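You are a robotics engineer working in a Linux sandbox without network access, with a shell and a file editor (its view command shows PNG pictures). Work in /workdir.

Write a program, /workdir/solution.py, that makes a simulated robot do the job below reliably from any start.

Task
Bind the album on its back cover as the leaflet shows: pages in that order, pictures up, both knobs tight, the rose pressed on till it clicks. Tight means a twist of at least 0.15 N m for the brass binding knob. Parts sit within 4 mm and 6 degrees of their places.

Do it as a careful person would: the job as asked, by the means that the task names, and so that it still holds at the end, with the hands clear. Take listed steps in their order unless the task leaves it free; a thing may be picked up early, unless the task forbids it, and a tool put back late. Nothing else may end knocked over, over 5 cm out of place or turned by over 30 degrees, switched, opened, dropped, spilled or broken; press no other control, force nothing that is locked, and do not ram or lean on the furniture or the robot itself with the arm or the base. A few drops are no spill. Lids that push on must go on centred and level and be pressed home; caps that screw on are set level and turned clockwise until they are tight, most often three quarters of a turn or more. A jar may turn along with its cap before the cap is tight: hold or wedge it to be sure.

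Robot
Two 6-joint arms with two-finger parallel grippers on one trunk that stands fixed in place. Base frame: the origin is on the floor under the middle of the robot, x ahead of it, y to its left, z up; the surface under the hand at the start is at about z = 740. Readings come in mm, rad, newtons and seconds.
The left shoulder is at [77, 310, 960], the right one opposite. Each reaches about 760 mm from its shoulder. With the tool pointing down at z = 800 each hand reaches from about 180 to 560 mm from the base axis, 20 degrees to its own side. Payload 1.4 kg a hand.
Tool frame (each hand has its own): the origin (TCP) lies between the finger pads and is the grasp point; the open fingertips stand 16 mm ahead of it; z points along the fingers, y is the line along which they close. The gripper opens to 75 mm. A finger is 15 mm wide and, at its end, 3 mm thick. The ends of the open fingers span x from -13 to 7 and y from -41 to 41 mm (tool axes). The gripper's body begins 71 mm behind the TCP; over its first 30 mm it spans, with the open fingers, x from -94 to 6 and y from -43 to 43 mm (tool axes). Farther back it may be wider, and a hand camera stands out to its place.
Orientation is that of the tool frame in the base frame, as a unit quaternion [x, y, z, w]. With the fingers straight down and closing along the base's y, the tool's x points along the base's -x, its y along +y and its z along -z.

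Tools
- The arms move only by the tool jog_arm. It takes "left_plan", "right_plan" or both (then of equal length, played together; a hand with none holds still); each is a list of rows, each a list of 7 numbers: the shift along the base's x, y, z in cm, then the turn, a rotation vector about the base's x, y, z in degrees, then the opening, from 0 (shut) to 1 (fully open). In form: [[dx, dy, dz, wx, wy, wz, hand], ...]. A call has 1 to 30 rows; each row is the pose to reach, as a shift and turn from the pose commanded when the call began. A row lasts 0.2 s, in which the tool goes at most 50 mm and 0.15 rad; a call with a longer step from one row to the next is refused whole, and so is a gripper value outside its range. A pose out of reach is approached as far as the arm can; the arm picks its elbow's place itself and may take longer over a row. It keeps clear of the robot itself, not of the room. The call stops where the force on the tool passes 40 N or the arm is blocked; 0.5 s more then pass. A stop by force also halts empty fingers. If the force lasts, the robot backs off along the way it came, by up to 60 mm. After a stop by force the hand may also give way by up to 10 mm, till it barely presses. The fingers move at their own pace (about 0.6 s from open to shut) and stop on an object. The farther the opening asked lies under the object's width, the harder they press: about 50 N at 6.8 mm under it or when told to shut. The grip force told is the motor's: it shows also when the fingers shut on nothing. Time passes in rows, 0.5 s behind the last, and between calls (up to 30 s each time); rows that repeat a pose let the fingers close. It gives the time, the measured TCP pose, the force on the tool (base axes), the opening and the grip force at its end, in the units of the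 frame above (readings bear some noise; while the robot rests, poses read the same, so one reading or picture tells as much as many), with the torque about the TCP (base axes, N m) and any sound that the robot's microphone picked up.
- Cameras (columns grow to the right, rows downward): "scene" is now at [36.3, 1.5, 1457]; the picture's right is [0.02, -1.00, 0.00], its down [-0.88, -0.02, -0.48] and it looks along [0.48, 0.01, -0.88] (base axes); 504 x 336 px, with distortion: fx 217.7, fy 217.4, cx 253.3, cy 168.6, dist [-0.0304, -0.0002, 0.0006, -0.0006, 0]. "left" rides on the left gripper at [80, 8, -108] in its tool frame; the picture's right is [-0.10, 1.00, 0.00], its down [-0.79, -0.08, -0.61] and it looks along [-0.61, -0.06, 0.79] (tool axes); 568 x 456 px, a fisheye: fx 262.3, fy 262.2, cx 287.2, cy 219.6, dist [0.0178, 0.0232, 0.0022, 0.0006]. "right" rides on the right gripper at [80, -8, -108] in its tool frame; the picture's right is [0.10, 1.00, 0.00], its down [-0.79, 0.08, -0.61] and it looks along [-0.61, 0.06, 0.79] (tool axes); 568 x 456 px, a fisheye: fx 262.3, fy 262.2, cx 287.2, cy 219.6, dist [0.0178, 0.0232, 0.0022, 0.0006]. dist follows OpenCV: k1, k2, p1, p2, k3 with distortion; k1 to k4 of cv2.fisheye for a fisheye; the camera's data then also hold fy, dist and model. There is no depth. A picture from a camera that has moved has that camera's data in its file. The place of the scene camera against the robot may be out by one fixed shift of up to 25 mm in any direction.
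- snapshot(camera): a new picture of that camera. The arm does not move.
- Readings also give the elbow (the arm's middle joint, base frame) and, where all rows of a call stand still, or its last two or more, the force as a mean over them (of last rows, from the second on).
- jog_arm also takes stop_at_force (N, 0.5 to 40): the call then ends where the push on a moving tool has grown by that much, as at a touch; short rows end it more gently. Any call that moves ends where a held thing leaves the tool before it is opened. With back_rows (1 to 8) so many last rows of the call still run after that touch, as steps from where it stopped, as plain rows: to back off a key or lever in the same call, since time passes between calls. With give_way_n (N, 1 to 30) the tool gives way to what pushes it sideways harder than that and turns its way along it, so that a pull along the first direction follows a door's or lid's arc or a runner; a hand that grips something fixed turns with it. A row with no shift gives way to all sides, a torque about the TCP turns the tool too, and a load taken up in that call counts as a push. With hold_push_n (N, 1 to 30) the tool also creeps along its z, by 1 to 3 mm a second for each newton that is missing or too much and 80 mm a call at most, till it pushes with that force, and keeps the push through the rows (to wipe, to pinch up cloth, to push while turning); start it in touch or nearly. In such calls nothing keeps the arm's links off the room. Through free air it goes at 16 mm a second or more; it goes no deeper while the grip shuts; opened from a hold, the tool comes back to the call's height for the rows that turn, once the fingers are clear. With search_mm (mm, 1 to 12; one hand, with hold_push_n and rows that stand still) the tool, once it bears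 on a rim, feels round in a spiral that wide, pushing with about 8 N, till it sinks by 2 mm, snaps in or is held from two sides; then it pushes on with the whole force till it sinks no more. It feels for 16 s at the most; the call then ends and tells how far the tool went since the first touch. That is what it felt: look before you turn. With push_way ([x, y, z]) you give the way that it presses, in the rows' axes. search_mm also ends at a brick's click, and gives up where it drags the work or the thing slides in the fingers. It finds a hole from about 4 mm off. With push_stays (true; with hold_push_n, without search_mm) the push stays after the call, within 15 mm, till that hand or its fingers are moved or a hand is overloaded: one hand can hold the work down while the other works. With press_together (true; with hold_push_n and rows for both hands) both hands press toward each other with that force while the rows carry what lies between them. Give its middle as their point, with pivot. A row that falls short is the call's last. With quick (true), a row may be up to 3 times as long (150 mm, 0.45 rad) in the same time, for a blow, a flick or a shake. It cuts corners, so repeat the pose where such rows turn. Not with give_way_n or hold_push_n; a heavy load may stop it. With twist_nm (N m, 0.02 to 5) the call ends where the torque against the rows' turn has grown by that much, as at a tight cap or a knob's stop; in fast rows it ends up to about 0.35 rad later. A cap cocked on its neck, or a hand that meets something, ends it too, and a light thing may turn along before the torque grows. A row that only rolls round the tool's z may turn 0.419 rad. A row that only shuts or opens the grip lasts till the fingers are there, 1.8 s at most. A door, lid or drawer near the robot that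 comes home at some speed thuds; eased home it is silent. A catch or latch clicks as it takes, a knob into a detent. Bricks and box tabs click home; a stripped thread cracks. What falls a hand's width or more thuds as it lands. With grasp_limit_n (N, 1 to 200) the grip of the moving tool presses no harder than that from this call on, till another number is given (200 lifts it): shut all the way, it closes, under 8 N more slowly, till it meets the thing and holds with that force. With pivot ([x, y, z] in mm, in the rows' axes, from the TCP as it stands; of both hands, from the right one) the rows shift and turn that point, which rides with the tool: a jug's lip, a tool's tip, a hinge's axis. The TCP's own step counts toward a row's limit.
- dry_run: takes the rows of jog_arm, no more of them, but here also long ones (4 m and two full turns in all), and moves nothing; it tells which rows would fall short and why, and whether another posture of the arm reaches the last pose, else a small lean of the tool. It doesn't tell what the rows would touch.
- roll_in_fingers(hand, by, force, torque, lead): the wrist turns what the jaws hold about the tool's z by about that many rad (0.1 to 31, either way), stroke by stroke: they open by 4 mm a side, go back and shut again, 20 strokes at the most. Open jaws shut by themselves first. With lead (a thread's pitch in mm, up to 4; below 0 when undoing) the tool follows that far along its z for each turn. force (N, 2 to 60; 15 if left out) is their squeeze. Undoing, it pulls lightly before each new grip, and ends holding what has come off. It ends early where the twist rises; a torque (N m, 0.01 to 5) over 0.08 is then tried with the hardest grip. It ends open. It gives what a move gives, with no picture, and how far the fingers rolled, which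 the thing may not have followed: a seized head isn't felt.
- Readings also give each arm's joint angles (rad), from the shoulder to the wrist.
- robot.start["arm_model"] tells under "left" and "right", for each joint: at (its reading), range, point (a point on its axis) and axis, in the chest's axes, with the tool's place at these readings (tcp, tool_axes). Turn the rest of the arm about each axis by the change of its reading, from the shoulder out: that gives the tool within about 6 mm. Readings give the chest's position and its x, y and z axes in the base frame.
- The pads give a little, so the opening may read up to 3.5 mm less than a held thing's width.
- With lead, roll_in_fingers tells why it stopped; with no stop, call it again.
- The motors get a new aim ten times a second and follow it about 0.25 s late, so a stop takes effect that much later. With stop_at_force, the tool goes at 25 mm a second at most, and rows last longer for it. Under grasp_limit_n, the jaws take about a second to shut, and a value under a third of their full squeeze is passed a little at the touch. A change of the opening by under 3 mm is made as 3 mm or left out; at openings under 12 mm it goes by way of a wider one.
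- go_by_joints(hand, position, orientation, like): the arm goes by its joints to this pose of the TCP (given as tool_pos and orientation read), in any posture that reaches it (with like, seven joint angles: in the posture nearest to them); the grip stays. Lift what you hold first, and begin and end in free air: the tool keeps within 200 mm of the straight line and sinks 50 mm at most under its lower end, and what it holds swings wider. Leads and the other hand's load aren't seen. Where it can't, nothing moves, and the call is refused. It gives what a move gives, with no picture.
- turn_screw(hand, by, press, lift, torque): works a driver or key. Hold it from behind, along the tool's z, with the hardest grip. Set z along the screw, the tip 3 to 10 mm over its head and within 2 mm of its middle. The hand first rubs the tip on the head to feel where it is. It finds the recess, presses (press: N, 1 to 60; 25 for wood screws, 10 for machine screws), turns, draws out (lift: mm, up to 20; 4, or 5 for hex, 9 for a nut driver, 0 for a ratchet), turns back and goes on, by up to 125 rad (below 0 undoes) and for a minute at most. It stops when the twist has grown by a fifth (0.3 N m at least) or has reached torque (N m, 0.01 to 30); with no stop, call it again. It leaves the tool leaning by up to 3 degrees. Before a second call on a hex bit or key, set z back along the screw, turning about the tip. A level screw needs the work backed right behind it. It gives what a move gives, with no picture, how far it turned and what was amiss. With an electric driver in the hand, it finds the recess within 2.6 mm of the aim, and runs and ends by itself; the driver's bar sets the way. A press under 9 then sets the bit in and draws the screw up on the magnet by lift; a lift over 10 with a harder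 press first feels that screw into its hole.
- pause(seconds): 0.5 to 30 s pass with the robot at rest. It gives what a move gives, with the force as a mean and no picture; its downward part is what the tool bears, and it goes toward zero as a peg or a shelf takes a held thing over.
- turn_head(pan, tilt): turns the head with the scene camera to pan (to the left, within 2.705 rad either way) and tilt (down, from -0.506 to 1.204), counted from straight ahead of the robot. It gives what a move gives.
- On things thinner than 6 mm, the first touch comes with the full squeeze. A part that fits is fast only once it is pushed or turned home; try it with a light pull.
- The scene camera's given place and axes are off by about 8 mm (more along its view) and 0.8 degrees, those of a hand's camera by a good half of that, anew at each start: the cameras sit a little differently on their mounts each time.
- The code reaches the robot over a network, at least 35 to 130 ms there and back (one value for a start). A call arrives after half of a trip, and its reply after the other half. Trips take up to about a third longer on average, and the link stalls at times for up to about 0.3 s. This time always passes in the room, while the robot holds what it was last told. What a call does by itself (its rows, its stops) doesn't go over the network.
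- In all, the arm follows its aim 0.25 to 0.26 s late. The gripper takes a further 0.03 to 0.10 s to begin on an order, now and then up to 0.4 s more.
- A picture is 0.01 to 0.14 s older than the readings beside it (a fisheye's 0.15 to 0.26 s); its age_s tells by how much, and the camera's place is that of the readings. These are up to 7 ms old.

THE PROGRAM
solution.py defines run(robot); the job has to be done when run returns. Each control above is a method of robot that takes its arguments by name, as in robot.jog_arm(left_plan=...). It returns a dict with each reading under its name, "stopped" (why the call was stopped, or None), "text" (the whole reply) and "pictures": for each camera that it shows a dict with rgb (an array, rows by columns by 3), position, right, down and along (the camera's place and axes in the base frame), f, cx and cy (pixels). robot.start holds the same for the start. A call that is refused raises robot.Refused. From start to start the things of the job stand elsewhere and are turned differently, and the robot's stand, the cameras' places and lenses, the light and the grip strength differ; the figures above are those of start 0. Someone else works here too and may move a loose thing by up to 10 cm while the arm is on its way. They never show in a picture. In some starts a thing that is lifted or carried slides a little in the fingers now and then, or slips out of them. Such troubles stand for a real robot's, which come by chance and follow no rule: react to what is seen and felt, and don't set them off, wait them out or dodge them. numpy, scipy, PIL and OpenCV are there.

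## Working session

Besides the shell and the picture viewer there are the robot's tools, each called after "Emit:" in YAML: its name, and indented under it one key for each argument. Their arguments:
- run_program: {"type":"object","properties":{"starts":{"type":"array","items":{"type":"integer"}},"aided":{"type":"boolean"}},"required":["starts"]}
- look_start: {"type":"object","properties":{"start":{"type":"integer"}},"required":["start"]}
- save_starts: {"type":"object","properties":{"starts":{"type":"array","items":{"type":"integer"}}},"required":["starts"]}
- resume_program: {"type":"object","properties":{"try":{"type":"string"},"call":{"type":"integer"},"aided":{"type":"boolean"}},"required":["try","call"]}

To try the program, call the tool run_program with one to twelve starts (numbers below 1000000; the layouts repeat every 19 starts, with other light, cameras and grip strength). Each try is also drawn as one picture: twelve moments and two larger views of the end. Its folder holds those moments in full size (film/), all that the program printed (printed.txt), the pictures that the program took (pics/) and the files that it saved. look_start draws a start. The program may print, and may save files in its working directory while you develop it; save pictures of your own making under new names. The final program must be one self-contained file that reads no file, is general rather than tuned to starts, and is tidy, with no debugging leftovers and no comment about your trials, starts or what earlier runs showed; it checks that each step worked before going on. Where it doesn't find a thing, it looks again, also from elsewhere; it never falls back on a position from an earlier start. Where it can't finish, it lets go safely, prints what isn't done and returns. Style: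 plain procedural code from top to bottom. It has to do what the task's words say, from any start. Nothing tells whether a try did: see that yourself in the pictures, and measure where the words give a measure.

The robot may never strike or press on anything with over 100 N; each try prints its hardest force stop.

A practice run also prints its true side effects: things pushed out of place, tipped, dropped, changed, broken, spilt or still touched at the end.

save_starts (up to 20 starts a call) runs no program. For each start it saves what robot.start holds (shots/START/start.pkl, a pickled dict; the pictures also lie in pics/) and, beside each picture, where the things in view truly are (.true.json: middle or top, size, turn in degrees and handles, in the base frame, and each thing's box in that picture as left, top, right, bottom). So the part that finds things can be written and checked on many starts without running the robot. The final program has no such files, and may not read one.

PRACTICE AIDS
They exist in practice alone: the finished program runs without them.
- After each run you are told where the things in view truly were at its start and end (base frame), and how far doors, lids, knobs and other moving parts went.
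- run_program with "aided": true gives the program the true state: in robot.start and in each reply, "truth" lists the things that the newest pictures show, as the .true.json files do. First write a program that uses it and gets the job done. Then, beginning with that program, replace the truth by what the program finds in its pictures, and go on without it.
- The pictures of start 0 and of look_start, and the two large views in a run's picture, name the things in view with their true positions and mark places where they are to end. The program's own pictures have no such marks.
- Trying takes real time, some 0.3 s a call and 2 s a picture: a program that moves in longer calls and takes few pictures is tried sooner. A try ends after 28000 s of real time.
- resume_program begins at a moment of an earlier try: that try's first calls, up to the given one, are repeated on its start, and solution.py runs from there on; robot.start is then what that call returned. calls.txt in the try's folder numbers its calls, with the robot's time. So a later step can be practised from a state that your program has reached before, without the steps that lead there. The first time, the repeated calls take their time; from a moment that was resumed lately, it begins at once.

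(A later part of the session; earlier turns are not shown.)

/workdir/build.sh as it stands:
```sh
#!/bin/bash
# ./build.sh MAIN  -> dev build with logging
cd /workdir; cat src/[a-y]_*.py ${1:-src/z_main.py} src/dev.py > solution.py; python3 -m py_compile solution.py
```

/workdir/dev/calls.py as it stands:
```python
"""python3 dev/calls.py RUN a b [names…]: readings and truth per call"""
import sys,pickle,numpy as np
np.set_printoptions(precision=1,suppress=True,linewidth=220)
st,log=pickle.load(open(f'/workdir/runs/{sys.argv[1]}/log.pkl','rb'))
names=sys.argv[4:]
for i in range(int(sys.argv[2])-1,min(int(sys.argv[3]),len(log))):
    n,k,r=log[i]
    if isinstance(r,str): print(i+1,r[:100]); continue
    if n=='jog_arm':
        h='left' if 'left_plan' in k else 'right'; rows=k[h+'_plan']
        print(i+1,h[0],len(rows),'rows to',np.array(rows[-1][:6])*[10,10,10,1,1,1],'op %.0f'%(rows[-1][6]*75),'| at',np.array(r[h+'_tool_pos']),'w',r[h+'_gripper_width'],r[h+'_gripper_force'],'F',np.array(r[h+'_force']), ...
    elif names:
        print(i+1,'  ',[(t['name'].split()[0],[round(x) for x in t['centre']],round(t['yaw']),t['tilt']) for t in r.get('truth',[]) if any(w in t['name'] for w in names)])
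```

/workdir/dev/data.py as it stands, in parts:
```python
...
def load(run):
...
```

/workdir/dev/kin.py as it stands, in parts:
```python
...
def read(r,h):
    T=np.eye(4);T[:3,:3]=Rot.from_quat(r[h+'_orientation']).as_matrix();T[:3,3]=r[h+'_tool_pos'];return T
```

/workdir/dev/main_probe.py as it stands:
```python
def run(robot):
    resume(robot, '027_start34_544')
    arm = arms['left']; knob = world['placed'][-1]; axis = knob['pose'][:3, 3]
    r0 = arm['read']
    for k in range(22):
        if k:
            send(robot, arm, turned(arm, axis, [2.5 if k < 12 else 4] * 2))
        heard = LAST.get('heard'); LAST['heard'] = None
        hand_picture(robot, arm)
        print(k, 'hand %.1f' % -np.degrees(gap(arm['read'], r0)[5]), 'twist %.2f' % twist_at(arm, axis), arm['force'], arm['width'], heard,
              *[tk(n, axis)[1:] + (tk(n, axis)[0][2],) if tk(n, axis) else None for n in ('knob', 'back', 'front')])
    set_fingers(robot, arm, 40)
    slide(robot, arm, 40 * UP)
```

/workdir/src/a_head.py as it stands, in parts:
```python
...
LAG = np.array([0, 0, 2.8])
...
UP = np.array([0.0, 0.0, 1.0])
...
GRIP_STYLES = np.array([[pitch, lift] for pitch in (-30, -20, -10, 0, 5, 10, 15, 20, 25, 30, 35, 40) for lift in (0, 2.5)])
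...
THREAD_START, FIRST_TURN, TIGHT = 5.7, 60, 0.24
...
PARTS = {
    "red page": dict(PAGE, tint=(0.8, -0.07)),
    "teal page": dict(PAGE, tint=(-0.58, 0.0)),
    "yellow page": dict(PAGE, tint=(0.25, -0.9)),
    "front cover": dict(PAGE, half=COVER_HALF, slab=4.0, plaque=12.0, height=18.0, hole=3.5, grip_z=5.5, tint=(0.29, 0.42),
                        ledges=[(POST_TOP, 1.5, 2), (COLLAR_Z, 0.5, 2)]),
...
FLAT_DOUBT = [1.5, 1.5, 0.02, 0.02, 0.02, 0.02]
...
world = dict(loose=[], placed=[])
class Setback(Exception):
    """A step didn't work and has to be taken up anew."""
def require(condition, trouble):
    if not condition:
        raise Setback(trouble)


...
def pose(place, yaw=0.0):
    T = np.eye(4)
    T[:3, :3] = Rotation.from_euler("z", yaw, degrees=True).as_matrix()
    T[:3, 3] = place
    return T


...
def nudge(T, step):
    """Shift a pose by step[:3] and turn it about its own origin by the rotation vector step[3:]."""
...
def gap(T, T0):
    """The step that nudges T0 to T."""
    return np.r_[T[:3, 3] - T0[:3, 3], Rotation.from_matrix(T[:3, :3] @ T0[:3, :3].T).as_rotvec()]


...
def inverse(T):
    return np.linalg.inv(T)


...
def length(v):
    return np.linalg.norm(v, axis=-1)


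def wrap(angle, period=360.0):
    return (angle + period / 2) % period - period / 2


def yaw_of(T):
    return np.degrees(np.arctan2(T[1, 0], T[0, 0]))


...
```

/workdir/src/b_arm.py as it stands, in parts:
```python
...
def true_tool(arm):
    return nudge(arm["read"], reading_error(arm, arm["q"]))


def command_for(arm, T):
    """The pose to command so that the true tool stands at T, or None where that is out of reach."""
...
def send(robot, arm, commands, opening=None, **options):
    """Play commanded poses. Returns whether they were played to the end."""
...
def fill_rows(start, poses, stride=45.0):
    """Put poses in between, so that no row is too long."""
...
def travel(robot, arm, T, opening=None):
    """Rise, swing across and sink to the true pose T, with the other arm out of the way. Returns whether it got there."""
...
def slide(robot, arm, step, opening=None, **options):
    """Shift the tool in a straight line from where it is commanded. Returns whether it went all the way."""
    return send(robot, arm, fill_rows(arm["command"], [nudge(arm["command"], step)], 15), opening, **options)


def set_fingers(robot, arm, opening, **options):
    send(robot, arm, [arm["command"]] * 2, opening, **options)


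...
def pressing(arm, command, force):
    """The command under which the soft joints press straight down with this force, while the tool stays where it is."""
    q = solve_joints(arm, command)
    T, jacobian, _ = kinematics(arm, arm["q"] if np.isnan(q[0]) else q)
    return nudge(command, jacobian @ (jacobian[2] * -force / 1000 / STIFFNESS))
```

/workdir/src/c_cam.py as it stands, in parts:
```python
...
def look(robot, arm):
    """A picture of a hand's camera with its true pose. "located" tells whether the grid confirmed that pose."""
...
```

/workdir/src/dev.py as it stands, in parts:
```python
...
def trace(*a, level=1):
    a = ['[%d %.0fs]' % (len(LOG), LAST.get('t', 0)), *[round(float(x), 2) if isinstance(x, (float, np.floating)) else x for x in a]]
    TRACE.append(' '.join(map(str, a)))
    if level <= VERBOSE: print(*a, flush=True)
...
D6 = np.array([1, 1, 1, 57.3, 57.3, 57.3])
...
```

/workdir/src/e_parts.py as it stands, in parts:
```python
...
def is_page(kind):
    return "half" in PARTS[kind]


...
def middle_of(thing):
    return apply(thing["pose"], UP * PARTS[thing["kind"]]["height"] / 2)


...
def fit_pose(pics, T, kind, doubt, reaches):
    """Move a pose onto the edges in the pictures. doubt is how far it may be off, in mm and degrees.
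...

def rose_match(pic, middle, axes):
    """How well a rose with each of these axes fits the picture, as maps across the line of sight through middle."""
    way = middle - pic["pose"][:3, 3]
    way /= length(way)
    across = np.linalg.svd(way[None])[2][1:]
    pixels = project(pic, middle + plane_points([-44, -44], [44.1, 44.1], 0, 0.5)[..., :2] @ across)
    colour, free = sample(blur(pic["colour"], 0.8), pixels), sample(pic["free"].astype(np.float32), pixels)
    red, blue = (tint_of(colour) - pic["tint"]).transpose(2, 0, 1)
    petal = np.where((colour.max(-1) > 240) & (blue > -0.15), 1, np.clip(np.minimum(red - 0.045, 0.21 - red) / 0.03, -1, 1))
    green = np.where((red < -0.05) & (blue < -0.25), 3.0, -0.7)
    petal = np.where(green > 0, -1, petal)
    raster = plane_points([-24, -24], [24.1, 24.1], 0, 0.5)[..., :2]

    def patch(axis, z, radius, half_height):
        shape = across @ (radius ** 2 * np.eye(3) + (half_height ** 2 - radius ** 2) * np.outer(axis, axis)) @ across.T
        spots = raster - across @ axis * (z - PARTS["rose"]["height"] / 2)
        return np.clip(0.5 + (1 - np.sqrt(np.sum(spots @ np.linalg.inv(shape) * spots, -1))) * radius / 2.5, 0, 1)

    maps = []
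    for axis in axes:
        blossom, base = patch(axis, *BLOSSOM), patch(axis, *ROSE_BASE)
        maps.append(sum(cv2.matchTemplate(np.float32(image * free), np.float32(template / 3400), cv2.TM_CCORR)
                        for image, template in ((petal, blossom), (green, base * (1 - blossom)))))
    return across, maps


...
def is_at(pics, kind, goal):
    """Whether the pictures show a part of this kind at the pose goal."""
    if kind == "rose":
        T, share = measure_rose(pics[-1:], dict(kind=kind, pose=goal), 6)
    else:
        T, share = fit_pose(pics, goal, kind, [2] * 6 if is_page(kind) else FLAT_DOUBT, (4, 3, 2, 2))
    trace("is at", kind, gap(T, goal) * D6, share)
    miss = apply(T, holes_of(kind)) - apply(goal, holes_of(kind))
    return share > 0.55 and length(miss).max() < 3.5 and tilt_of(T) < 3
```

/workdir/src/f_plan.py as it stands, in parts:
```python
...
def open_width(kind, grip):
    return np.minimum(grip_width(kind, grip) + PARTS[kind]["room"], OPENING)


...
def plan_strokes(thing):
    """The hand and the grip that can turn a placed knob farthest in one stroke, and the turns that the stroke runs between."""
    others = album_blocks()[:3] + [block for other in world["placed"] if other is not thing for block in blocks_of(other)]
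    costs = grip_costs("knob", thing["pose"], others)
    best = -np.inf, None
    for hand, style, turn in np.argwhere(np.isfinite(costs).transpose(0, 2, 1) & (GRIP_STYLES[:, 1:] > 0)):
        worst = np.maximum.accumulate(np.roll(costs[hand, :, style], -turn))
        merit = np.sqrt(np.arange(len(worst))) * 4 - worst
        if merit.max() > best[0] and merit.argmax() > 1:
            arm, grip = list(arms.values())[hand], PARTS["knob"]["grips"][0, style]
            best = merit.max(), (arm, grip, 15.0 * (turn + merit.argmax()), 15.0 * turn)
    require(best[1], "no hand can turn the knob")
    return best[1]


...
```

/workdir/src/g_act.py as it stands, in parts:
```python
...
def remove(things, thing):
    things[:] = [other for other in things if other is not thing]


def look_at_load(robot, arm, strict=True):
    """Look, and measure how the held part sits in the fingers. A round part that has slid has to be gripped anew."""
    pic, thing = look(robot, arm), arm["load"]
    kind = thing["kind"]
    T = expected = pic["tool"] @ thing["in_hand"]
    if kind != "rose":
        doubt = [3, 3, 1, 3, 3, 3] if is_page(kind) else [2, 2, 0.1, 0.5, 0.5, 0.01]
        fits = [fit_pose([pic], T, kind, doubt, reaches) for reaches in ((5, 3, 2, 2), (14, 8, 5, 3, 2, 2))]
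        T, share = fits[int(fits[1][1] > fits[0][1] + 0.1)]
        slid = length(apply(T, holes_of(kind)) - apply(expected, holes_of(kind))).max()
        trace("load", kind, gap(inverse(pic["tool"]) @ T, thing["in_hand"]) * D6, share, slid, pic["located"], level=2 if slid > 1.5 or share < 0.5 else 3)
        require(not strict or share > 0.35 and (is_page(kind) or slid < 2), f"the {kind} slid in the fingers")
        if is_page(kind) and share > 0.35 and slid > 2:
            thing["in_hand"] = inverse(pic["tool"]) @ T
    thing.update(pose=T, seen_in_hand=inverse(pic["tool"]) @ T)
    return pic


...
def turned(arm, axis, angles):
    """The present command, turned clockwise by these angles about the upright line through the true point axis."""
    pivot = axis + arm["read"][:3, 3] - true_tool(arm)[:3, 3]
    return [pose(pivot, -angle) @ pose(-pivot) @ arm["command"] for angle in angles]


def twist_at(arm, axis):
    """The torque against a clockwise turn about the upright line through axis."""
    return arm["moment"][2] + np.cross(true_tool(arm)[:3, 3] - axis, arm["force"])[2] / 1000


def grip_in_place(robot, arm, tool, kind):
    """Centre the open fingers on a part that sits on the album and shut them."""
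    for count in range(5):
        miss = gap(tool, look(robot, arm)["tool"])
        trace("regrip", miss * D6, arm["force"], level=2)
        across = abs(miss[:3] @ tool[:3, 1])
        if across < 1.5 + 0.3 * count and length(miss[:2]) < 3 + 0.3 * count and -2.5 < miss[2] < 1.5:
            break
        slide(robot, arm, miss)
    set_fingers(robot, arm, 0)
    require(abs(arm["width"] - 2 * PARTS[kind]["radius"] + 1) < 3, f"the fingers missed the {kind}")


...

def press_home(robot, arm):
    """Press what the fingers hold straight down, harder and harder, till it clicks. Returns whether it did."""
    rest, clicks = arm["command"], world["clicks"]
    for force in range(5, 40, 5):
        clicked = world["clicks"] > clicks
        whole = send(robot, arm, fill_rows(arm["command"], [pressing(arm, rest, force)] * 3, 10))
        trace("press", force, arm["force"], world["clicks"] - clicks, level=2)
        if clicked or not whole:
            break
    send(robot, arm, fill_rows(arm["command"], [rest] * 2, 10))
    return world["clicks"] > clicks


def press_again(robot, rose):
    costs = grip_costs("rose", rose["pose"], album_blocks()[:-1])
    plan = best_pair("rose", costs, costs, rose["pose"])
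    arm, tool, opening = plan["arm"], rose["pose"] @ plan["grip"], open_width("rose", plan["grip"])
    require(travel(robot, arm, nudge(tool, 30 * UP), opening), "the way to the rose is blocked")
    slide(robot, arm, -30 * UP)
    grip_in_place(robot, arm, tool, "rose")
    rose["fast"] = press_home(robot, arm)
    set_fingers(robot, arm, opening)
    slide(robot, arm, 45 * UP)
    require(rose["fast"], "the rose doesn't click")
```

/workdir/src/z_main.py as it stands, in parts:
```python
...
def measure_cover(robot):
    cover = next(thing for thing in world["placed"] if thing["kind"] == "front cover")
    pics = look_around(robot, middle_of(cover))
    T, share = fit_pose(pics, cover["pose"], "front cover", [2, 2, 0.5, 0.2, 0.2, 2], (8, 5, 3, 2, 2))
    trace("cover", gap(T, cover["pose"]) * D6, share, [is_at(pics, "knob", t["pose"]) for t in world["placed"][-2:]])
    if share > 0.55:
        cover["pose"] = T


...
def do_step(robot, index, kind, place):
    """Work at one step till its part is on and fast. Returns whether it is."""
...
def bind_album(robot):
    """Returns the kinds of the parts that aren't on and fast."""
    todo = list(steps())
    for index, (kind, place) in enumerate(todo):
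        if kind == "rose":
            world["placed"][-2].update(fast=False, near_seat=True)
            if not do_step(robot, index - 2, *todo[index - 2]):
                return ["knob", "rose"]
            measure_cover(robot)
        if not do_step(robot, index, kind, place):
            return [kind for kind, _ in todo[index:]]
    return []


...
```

Emit:
resume_program:
  try: "027_start34"
  call: 544
  aided: true

```text
start 34: the program ran to its end; ended at 795 s after 45 calls; force stops 0; side effects: none; picture: runs/028_start34/film.png
truly, at the start (base frame, mm): red album page middle [595.0, -170.0, 753.0], turned -90.0 degrees; wooden spacer ring middle [465.0, 53.0, 752.0], turned -60.0 degrees; wooden spacer ring middle [411.0, 225.0, 752.0], turned 24.0 degrees; teal album page middle [433.0, 339.0, 753.0], turned -75.0 degrees; wooden spacer ring middle [388.0, -58.0, 752.0], turned 109.0 degrees; wooden spacer ring middle [424.0, 78.0, 752.0], turned -114.0 degrees; yellow album page middle [643.0, 371.0, 753.0], turned 12.0 degrees; wooden spacer ring middle [649.0, 115.0, 752.0], turned 132.0 degrees; wooden spacer ring middle [548.0, 180.0, 752.0], turned 89.0 degrees; purple front cover middle [445.0, -211.0, 757.0], turned -74.0 degrees; brass binding knob middle [508.0, 163.0, 754.0], turned 59.0 degrees; brass binding knob middle [417.0, 143.0, 754.0], turned -178.0 degrees; white cover rose middle [591.0, -336.0, 758.0], turned -76.0 degrees; album project board middle [505.0, 50.0, 746.0], turned -90.0 degrees; back cover middle [550.0, 50.0, 772.0], turned -90.0 degrees
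truly, at the end (base frame, mm): red album page middle [551.0, 52.0, 757.0], turned -90.0 degrees; wooden spacer ring middle [519.0, 114.0, 770.0], turned -22.0 degrees; wooden spacer ring middle [519.0, 114.0, 759.0], turned 16.0 degrees; teal album page middle [550.0, 51.0, 768.0], turned -91.0 degrees; yellow album page middle [550.0, 52.0, 779.0], turned -91.0 degrees; purple front cover middle [552.0, 51.0, 794.0], turned -89.0 degrees; brass binding knob middle [582.0, 113.0, 795.0], turned 136.0 degrees; brass binding knob middle [417.0, 143.0, 754.0], turned -178.0 degrees; white cover rose middle [591.0, -336.0, 758.0], turned -76.0 degrees; back cover middle [550.0, 50.0, 772.0], turned -91.0 degrees; album project board middle [505.0, 50.0, 746.0], turned -90.0 degrees; album leaflet middle [800.0, 68.0, 873.0], turned -86.0 degrees
 -0.4 -0.3] 51.7 None (136.0, 0, np.float64(795.0)) (-91.0, 0, np.float64(772.0)) (-89.0, 0, np.float64(794.0))
5 hand 14.1 twist 0.04 [ 0.7 -0.5  0.2] 51.7 None (136.0, 0, np.float64(795.0)) (-91.0, 0, np.float64(772.0)) (-89.0, 0, np.float64(794.0))
6 hand 16.8 twist -0.00 [ 0.6 -1.1 -0.2] 51.7 None (136.0, 0, np.float64(795.0)) (-91.0, 0, np.float64(772.0)) (-89.0, 0, np.float64(794.0))
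7 hand 19.2 twist 0.01 [0.6 0.4 0.1] 51.7 None (136.0, 0, np.float64(795.0)) (-91.0, 0, np.float64(772.0)) (-89.0, 0, np.float64(794.0))
8 hand 21.7 twist 0.01 [ 0.1 -0.4 -0.4] 51.7 None (136.0, 0, np.float64(795.0)) (-91.0, 0, np.float64(772.0)) (-89.0, 0, np.float64(794.0))
9 hand 24.0 twist 0.00 [ 0.3 -0.4  0.1] 51.7 None (136.0, 0, np.float64(795.0)) (-91.0, 0, np.float64(772.0)) (-89.0, 0, np.float64(794.0))
10 hand 26.7 twist 0.02 [ 0.4 -0.9 -0.3] 51.7 None (136.0, 0, np.float64(795.0)) (-91.0, 0, np.float64(772.0)) (-89.0, 0, np.float64(794.0))
11 hand 29.3 twist 0.01 [-0.1 -0.1 -0.3] 51.7 None (136.0, 0, np.float64(795.0)) (-91.0, 0, np.float64(772.0)) (-89.0, 0, np.float64(794.0))
12 hand 33.5 twist 0.04 [0.7 0.3 0.5] 51.7 None (136.0, 0, np.float64(795.0)) (-91.0, 0, np.float64(772.0)) (-89.0, 0, np.float64(794.0))
13 hand 37.3 twist -0.01 [ 0.3 -0.6 -0.4] 51.7 None (136.0, 0, np.float64(795.0)) (-91.0, 0, np.float64(772.0)) (-89.0, 0, np.float64(794.0))
14 hand 41.1 twist 0.01 [-0.8  0.1 -0.1] 51.7 None (136.0, 0, np.float64(795.0)) (-91.0, 0, np.float64(772.0)) (-89.0, 0, np.float64(794.0))
15 hand 45.4 twist 0.03 [ 1.4  0.6 -0.2] 51.7 None (136.0, 0, np.float64(795.0)) (-91.0, 0, np.float64(772.0)) (-89.0, 0, np.float64(794.0))
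16 hand 49.5 twist 0.02 [-1.4 -0.1  1.5] 51.7 None (136.0, 0, np.float64(795.0)) (-91.0, 0, np.float64(772.0)) (-89.0, 0, np.float64(794.0))
17 hand 53.2 twist 0.04 [-1.   0.1  0.5] 51.7 None (136.0, 0, np.float64(795.0)) (-91.0, 0, np.float64(772.0)) (-89.0, 0, np.float64(794.0))
18 hand 57.3 twist 0.04 [-0.7  0.4  0.5] 51.7 None (136.0, 0, np.float64(795.0)) (-91.0, 0, np.float64(772.0)) (-89.0, 0, np.float64(794.0))
19 hand 61.4 twist 0.02 [-3.6  0.5  0. ] 51.7 None (136.0, 0, np.float64(795.0)) (-91.0, 0, np.float64(772.0)) (-89.0, 0, np.float64(794.0))
20 hand 65.3 twist 0.01 [-0.7 -0.5 -1.3] 51.7 None (136.0, 0, np.float64(795.0)) (-91.0, 0, np.float64(772.0)) (-89.0, 0, np.float64(794.0))
21 hand 69.4 twist 0.00 [-1.6 -0.2  0.1] 51.7 None (136.0, 0, np.float64(795.0)) (-91.0, 0, np.float64(772.0)) (-89.0, 0, np.float64(794.0))
```

```bash
cd /workdir && head -5 runs/028_start34/printed.txt | cut -c1-200; python3 dev/calls.py 028_start34 1 6; python3 dev/calls.py 027_start34 543 547; python3 - <<'E'
import pickle,numpy as np
a,w=pickle.load(open('/workdir/dev/state_027_start34_544.pkl','rb'))
print(a['left']['opening'],a['left']['width'],a['left']['command'][:3,3],a['left']['read'][:3,3],w['placed'][-1]['turn'])
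st,log=pickle.load(open('/workdir/runs/028_start34/log.pkl','rb'))
print(st['text'][:900])
E
```

```text
0 hand -0.0 twist 0.39 [ 0.1 -1.7  1. ] 23.8 None (136.0, 0, np.float64(795.0)) (-90.0, 0, np.float64(772.0)) (-89.0, 0, np.float64(794.0))
1 hand 3.9 twist 0.01 [-1.6  0.9 -0.4] 51.7 None (136.0, 0, np.float64(795.0)) (-91.0, 0, np.float64(772.0)) (-89.0, 0, np.float64(794.0))
2 hand 6.6 twist 0.02 [ 1.7 -0.6  0. ] 51.7 None (136.0, 0, np.float64(795.0)) (-91.0, 0, np.float64(772.0)) (-89.0, 0, np.float64(794.0))
3 hand 9.2 twist 0.01 [ 1.4 -1.1 -0.2] 51.7 None (136.0, 0, np.float64(795.0)) (-91.0, 0, np.float64(772.0)) (-89.0, 0, np.float64(794.0))
4 hand 11.8 twist 0.03 [-0.1 -0.4 -0.3] 51.7 None (136.0, 0, np.float64(795.0)) (-91.0, 0, np.float64(772.0)) (-89.0, 0, np.float64(794.0))
2 l 2 rows to [-0.1  0.2  0.   0.  -0.  -2.5] op 52 | at [578.2 108.  814.6] w 51.7 0.1 F [-1.6  0.9 -0.4] Mz 0.02   
4 l 2 rows to [-0.1  0.2  0.  -0.   0.  -2.5] op 52 | at [579.  106.9 814.4] w 51.7 0.0 F [ 1.7 -0.6  0. ] Mz 0.01   
6 l 2 rows to [-0.1  0.2  0.   0.  -0.  -2.5] op 52 | at [579.1 107.4 813.7] w 51.7 0.0 F [ 1.4 -1.1 -0.2] Mz 0.0   
543 l 2 rows to [-0.   0.1  0.   0.  -0.  -2.5] op 0 | at [579.9 107.8 817.8] w 23.8 49.8 F [0.7 0.8 1.4] Mz 0.23   
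544 l 2 rows to [-0.   0.1  0.  -0.  -0.  -2.5] op 0 | at [580.  107.9 818.2] w 23.8 49.8 F [-0.5 -1.1  0.5] Mz 0.39   
545 l 1 rows to [ 0.8  0.4  0.8  0.3 -0.4  2.6] op 0 | at [579.5 107.7 818. ] w 23.8 50.1 F [-1.5  0.3 -1. ] Mz 0.02   
546 l 2 rows to [0. 0. 0. 0. 0. 0.] op 40 | at [579.9 107.7 818.3] w 39.8 0.0 F [ 0.  -0.4 -0.6] Mz -0.04   
547 l 4 rows to [ 0.  0. 45.  0.  0.  0.] op 40 | at [581.1 108.1 857.4] w 39.8 0.1 F [-1.9  0.2 -0.4] Mz 0.01   
52.1 40.1 [577.51613087 107.44032226 819.11323456] [581.9 106.1 822.5] 1680.0
t: 770.5
left_tool_pos: [580.1, 107.8, 818.1]
left_orientation: [-0.171, 0.945, 0.015, 0.279]
left_force: [0.1, -1.7, 1.0]
left_moment: [0.01, -0.02, 0.38]
left_gripper_width: 23.8
left_gripper_force: 49.9
left_joint angles: [0.401, 0.932, 0.0, 1.157, 0.578, 1.895, 0.682]
left_elbow: [274.1, 209.0, 1117.1]
right_tool_pos: [274.8, -428.9, 956.3]
right_orientation: [0.184, 0.983, 0.014, -0.014]
right_force: [-0.5, 0.0, 1.3]
right_moment: [0.01, -0.01, -0.01]
right_gripper_width: 75.1
right_gripper_force: 0.0
right_joint angles: [-0.525, 0.122, 0.0, 1.796, 1.26, 1.553, -0.155]
right_elbow: [104.9, -325.9, 1222.0]
left joints allow a turn about the tool's z of: [2.793, -1.396]
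chest position: [-0.1, -0.1, 960.0]
chest axes: [[1.0, 0.0, 0.0], [0.0, 1.0, 0.0], [0.0, 0.0, 1.0]]
head pan, tilt: [0.148, 0.998]
```

```bash
cd /workdir && sed -i "s/    r0 = arm\['read'\]/    r0 = arm['command'] = arm['read']; arm['opening'] = 0/; s/tk(n, axis)\[1:\] + (tk(n, axis)\[0\]\[2\],) if/(tk(n, axis)[1], int(tk(n, axis)[0][2])) if/; s/range(22)/range(18)/" dev/main_probe.py && ./build.sh dev/main_probe.py
```

```text
(no output)
```

Emit:
resume_program:
  try: "027_start34"
  call: 544
  aided: true

```text
start 34: the program ran to its end; ended at 791 s after 37 calls; force stops 0; side effects: none; picture: runs/029_start34/film.png
truly, at the start (base frame, mm): red album page middle [595.0, -170.0, 753.0], turned -90.0 degrees; wooden spacer ring middle [465.0, 53.0, 752.0], turned -60.0 degrees; wooden spacer ring middle [411.0, 225.0, 752.0], turned 24.0 degrees; teal album page middle [433.0, 339.0, 753.0], turned -75.0 degrees; wooden spacer ring middle [388.0, -58.0, 752.0], turned 109.0 degrees; wooden spacer ring middle [424.0, 78.0, 752.0], turned -114.0 degrees; yellow album page middle [643.0, 371.0, 753.0], turned 12.0 degrees; wooden spacer ring middle [649.0, 115.0, 752.0], turned 132.0 degrees; wooden spacer ring middle [548.0, 180.0, 752.0], turned 89.0 degrees; purple front cover middle [445.0, -211.0, 757.0], turned -74.0 degrees; brass binding knob middle [508.0, 163.0, 754.0], turned 59.0 degrees; brass binding knob middle [417.0, 143.0, 754.0], turned -178.0 degrees; white cover rose middle [591.0, -336.0, 758.0], turned -76.0 degrees; album project board middle [505.0, 50.0, 746.0], turned -90.0 degrees; back cover middle [550.0, 50.0, 772.0], turned -90.0 degrees
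truly, at the end (base frame, mm): red album page middle [551.0, 52.0, 757.0], turned -90.0 degrees; teal album page middle [550.0, 51.0, 768.0], turned -91.0 degrees; yellow album page middle [550.0, 52.0, 779.0], turned -91.0 degrees; purple front cover middle [552.0, 51.0, 794.0], turned -90.0 degrees; brass binding knob middle [582.0, 113.0, 795.0], turned 123.0 degrees; brass binding knob middle [417.0, 143.0, 754.0], turned -178.0 degrees; white cover rose middle [591.0, -336.0, 758.0], turned -76.0 degrees; back cover middle [550.0, 51.0, 772.0], turned -90.0 degrees; album project board middle [505.0, 50.0, 746.0], turned -90.0 degrees; album leaflet middle [800.0, 68.0, 873.0], turned -86.0 degrees
0 hand -0.0 twist 0.39 [ 0.1 -1.7  1. ] 23.8 None (136.0, 795) (-90.0, 772) (-89.0, 794)
1 hand 2.3 twist 0.30 [ 0.8 -1.6  2.3] 23.8 None (134.0, 795) (-91.0, 772) (-89.0, 794)
2 hand 4.8 twist 0.34 [ 0.2 -1.2  1. ] 23.8 None (133.0, 795) (-91.0, 772) (-90.0, 794)
3 hand 7.3 twist 0.29 [ 0.5 -0.8  0.3] 23.8 None (133.0, 795) (-91.0, 772) (-90.0, 794)
4 hand 10.3 twist 0.18 [ 1.  -0.2  1.1] 23.8 None (133.0, 795) (-91.0, 772) (-90.0, 794)
5 hand 13.2 twist 0.13 [-1.4  1.1  0.3] 23.5 None (133.0, 795) (-91.0, 772) (-90.0, 794)
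6 hand 15.3 twist 0.10 [ 0.5 -0.1  1.8] 23.5 None (133.0, 795) (-91.0, 772) (-90.0, 794)
7 hand 17.6 twist 0.21 [-0.1 -0.9  0. ] 23.1 None (133.0, 795) (-91.0, 772) (-90.0, 794)
8 hand 19.9 twist 0.28 [ 0.4 -0.7  1.3] 23.1 None (133.0, 795) (-91.0, 772) (-90.0, 794)
9 hand 22.0 twist 0.29 [ 2.6 -0.3  0.9] 23.1 None (133.0, 795) (-91.0, 772) (-90.0, 794)
10 hand 24.3 twist 0.32 [ 1.1 -0.8  0.3] 23.1 None (131.0, 795) (-91.0, 772) (-90.0, 794)
11 hand 26.7 twist 0.39 [ 0.8 -0.5  0. ] 23.1 None (130.0, 795) (-91.0, 772) (-90.0, 794)
12 hand 30.5 twist 0.43 [-0.9 -0.2  0.1] 23.5 None (127.0, 795) (-91.0, 772) (-90.0, 794)
13 hand 34.3 twist 0.55 [ 2.2 -2.4 -0.5] 23.5 None (124.0, 795) (-91.0, 772) (-90.0, 794)
14 hand 38.5 twist 0.43 [ 0.5 -0.8 -1.9] 23.5 None (123.0, 795) (-91.0, 772) (-90.0, 794)
15 hand 43.4 twist 0.21 [ 0.5 -0.4  1. ] 23.1 None (123.0, 795) (-91.0, 772) (-90.0, 794)
16 hand 48.4 twist 0.12 [-0.1 -0.4 -1.6] 22.1 None (123.0, 795) (-90.0, 772) (-90.0, 794)
17 hand 52.2 twist 0.24 [-1.9 -0.9 -0.1] 21.8 None (123.0, 795) (-90.0, 772) (-90.0, 794)
```

```bash
cd /workdir && python3 - <<'E'
p='src/g_act.py'; s=open(p).read()
a=s.index('def grip_in_place'); b=s.index('def press_home')
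s=s[:a]+'''def grip_in_place(robot, arm, thing, grip, depth):
    """Centre the open fingers on a part that sits on the album, no more than depth too low, and shut them.

    Returns how far off they were at first.
    """
    misses = []
    for count in range(6):
        pic = look(robot, arm)
        if thing["kind"] == "knob":
            T, share = fit_pose([pic], thing["pose"], "knob", FLAT_DOUBT, (4, 3, 2, 2))
            thing["pose"] = T if share > 0.6 else thing["pose"]
        miss = gap(thing["pose"] @ grip, pic["tool"])
        misses.append(miss[:3])
        trace("regrip", miss * D6, arm["force"], level=2)
        slack = 0.15 * count
        if abs(miss[:3] @ pic["tool"][:3, 1]) < 1.5 + 2 * slack and length(miss[:2]) < 2.5 + 2 * slack and -1.3 - slack < miss[2] < depth + slack:
            break
        slide(robot, arm, 0.7 * miss)
    set_fingers(robot, arm, 0)
    return misses[0]


def holds(arm, kind):
    return abs(arm["width"] - 2 * PARTS[kind]["radius"] + 1) < 2


def open_in_place(robot, arm, opening):
    """Take all strain off the arm, then open the fingers."""
    send(robot, arm, fill_rows(arm["command"], [arm["read"]]))
    set_fingers(robot, arm, opening)


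def orbit(arm, knob, grip, first, last, step):
    """Commands that carry the hand round the knob's axis, from one turn to another."""
    turns = np.linspace(first, last, int(abs(last - first) / step) + 2)
    commands = [command_for(arm, knob["pose"] @ pose([0, 0, 0], turn) @ grip) for turn in turns]
    return [T for T in commands if T is not None]


def stroke(robot, arm, knob, grip, first, last):
    """Turn the gripped knob clockwise: briskly while it runs free, in small steps once the twist rises. Returns the turn reached."""
    axis, middle, turn = knob["pose"][:3, 3], (first + last) / 2, first
    feeling = 4 * knob["near_seat"]
    while turn > last + 4 and holds(arm, "knob") and length(arm["force"][:2]) < 7:
        far = knob["turn"] + first - turn < 360 * (THREAD_START - 1.5)
        if feeling:
            whole = send(robot, arm, turned(arm, axis, [2.5] * 2))
            twist = twist_at(arm, axis) - np.clip(np.median(knob["idle"] or [0.08]), 0, 0.15)
            feeling = 4 if twist > 0.07 else feeling - 1
            knob["fast"] = twist > TIGHT and not far and length(arm["force"][:2]) < 7
            trace("feel", first - turn, twist, arm["force"], arm["width"], level=2)
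            ended = twist > TIGHT or not whole
        else:
            commands = [pressing(arm, T, 2) for T in orbit(arm, knob, grip, turn, last, 8 if far else 5)]
            whole = send(robot, arm, fill_rows(arm["command"], commands), twist_nm=0.22 if far else 0.12)
            feeling = 4 * ("torque" in arm["stopped"])
            knob["idle"] += [twist_at(arm, axis)] * whole
            ended = not feeling
        turn = middle + wrap(yaw_of(true_tool(arm) @ inverse(grip)) - yaw_of(knob["pose"]) - middle)
        if ended:
            break
    knob["near_seat"] = feeling > 0
    return turn


def screw_home(robot, knob):
    """Turn a knob clockwise, stroke by stroke, till it is tight."""
    arm, grip, first, last = plan_strokes(knob)
    grip = nudge(grip, 0.5 * UP)
    opening, start = open_width("knob", grip), pose([0, 0, 0], first) @ grip
    trace("strokes", arm["hand"], first, last, np.degrees(np.arcsin(-grip[2, 0])))
    require(travel(robot, arm, nudge(knob["pose"] @ start, 30 * UP), opening), "the way to the knob is blocked")
    if not is_at([look(robot, arm)], "knob", knob["pose"]):
        if knob["turn"] < 180:
            remove(world["placed"], knob)
            world["lost"] = "knob", middle_of(knob)
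        raise Setback("the knob isn't to be seen on its post")
    send(robot, arm, fill_rows(arm["command"], [command_for(arm, nudge(knob["pose"] @ start, -LAG))], 10))
    trim, vain = np.zeros(3), 0
    for count in range(60):
        height = max(THREAD_START - knob["turn"] / 360, 0)
        trim += grip_in_place(robot, arm, knob, start, 1.3 + min(height, 1.5)) * 0.6 * (count > 0)
        turn = stroke(robot, arm, knob, grip, first, last)
        knob["pose"] = nudge(knob["pose"], -UP * min(height, (first - turn) / 360))
        knob["turn"] += first - turn
        trace("stroke", knob["turn"], twist_at(arm, knob["pose"][:3, 3]), arm["force"], arm["width"], trim, level=2)
        open_in_place(robot, arm, opening)
        vain = vain + 1 if first - turn < 20 else 0
        if knob["fast"] or vain == 3 or knob["turn"] > 360 * (THREAD_START + 3):
            break
        back = orbit(arm, knob, grip, turn, first, 7.5)
        send(robot, arm, fill_rows(arm["command"], [nudge(T, trim * k / len(back)) for k, T in enumerate(back, 1)]))
    slide(robot, arm, 45 * UP)
    require(knob["fast"], "the knob doesn't get tight")


'''+s[b:]
s=s.replace('''    grip_in_place(robot, arm, tool, "rose")
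    rose["fast"] = press_home(robot, arm)
    set_fingers(robot, arm, opening)''','''    grip_in_place(robot, arm, rose, plan["grip"], 2)
    rose["fast"] = holds(arm, "rose") and press_home(robot, arm)
    open_in_place(robot, arm, opening)''')
s=s.replace('''        fits = [fit_pose([pic], T, kind, doubt, reaches) for reaches in ((5, 3, 2, 2), (14, 8, 5, 3, 2, 2))]
        T, share = fits[int(fits[1][1] > fits[0][1] + 0.1)]
''','''        T, share = fit_near([pic], T, kind, doubt)
''')
open(p,'w').write(s)

p='src/e_parts.py'; s=open(p).read()
s=s.replace('''def rose_match(''','''def fit_near(pics, T, kind, doubt):
    """Like fit_pose, searching close by and, where that fits clearly better, farther off."""
    close, far = (fit_pose(pics, T, kind, doubt, reaches) for reaches in ((5, 3, 2, 2), (14, 8, 5, 3, 2, 2)))
    return far if far[1] > close[1] + 0.1 else close


def rose_match(''')
s=s.replace('''        T, share = fit_pose(pics, goal, kind, [2] * 6 if is_page(kind) else FLAT_DOUBT, (4, 3, 2, 2))''','''        T, share = fit_near(pics, goal, kind, [2] * 6 if is_page(kind) else FLAT_DOUBT)''')
open(p,'w').write(s)

p='src/f_plan.py'; s=open(p).read()
s=s.replace('(GRIP_STYLES[:, 1:] > 0)','(GRIP_STYLES[:, 1:] == 0)')
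open(p,'w').write(s)

p='src/z_main.py'; s=open(p).read()
s=s.replace('''            world["placed"][-2].update(fast=False, near_seat=True)
            if not do_step(robot, index - 2, *todo[index - 2]):
                return ["knob", "rose"]
''','''            for again in (index - 2, index - 1):
                world["placed"][again].update(fast=False, near_seat=True)
                if not do_step(robot, again, *todo[again]):
                    return ["knob", "rose"]
''')
s=s.replace('''    T, share = fit_pose(pics, cover["pose"], "front cover", [2, 2, 0.5, 0.2, 0.2, 2], (8, 5, 3, 2, 2))''','''    T, share = fit_near(pics, cover["pose"], "front cover", [2, 2, 0.5, 0.2, 0.2, 2])''')
open(p,'w').write(s)
E
./build.sh; python3 dev/calls.py 027_start19 44 46 red; python3 dev/calls.py 027_start19 543 549 knob | cut -c1-200
```

```text
44    [('red', [374, -164, 764], -2, 1)]
45 r 22 rows to [ 49.4 138.4  56.2  -1.3   2.1 -88. ] op 0 | at [438.  -60.3 843.3] w 0.0 38.4 F [ 1.1 -0.5  0.2] Mz -0.02 stopped in row 16 (right hand): the held thing left the tool  
46 r 20 rows to [ 27.3  40.8  11.    3.1   9.7 -92.2] op 0 | at [464.6 -19.  855.8] w 0.0 38.7 F [-1.4 -0.1 -0.4] Mz 0.02   
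543 l 2 rows to [0. 0. 0. 0. 0. 0.] op 0 | at [364.4 337.5 766.2] w 23.5 50.2 F [ 0.9 -0.8  1.4] Mz 0.03   
544    [('brass', [365, 335, 754], -140, 1), ('brass', [346, 79, 800], -35, 2)]
545 l 2 rows to [ 0.  0. 20.  0.  0.  0.] op 0 | at [360.8 337.4 781.3] w 23.5 50.1 F [-0.2 -1.3 -1.1] Mz 0.02   
546    [('brass', [362, 335, 769], -140, 1), ('brass', [346, 79, 800], -35, 2)]
547 l 20 rows to [  52.5 -285.    56.2   -4.1    2.6   45.6] op 0 | at [374.4 315.4 842.8] w 0.0 38.7 F [-1.2  0.1 -0.1] Mz -0.03 stopped in row 5 (left hand): the held thing left the tool;   
548 l 19 rows to [ -2.9   7.8   2.6   8.4   1.6 -93.4] op 0 | at [372.  324.5 844.4] w 0.0 37.9 F [ 0.7 -0.5  0.4] Mz 0.01   
549    [('brass', [363, 335, 754], -131, 0), ('brass', [346, 79, 800], -35, 2)]
```

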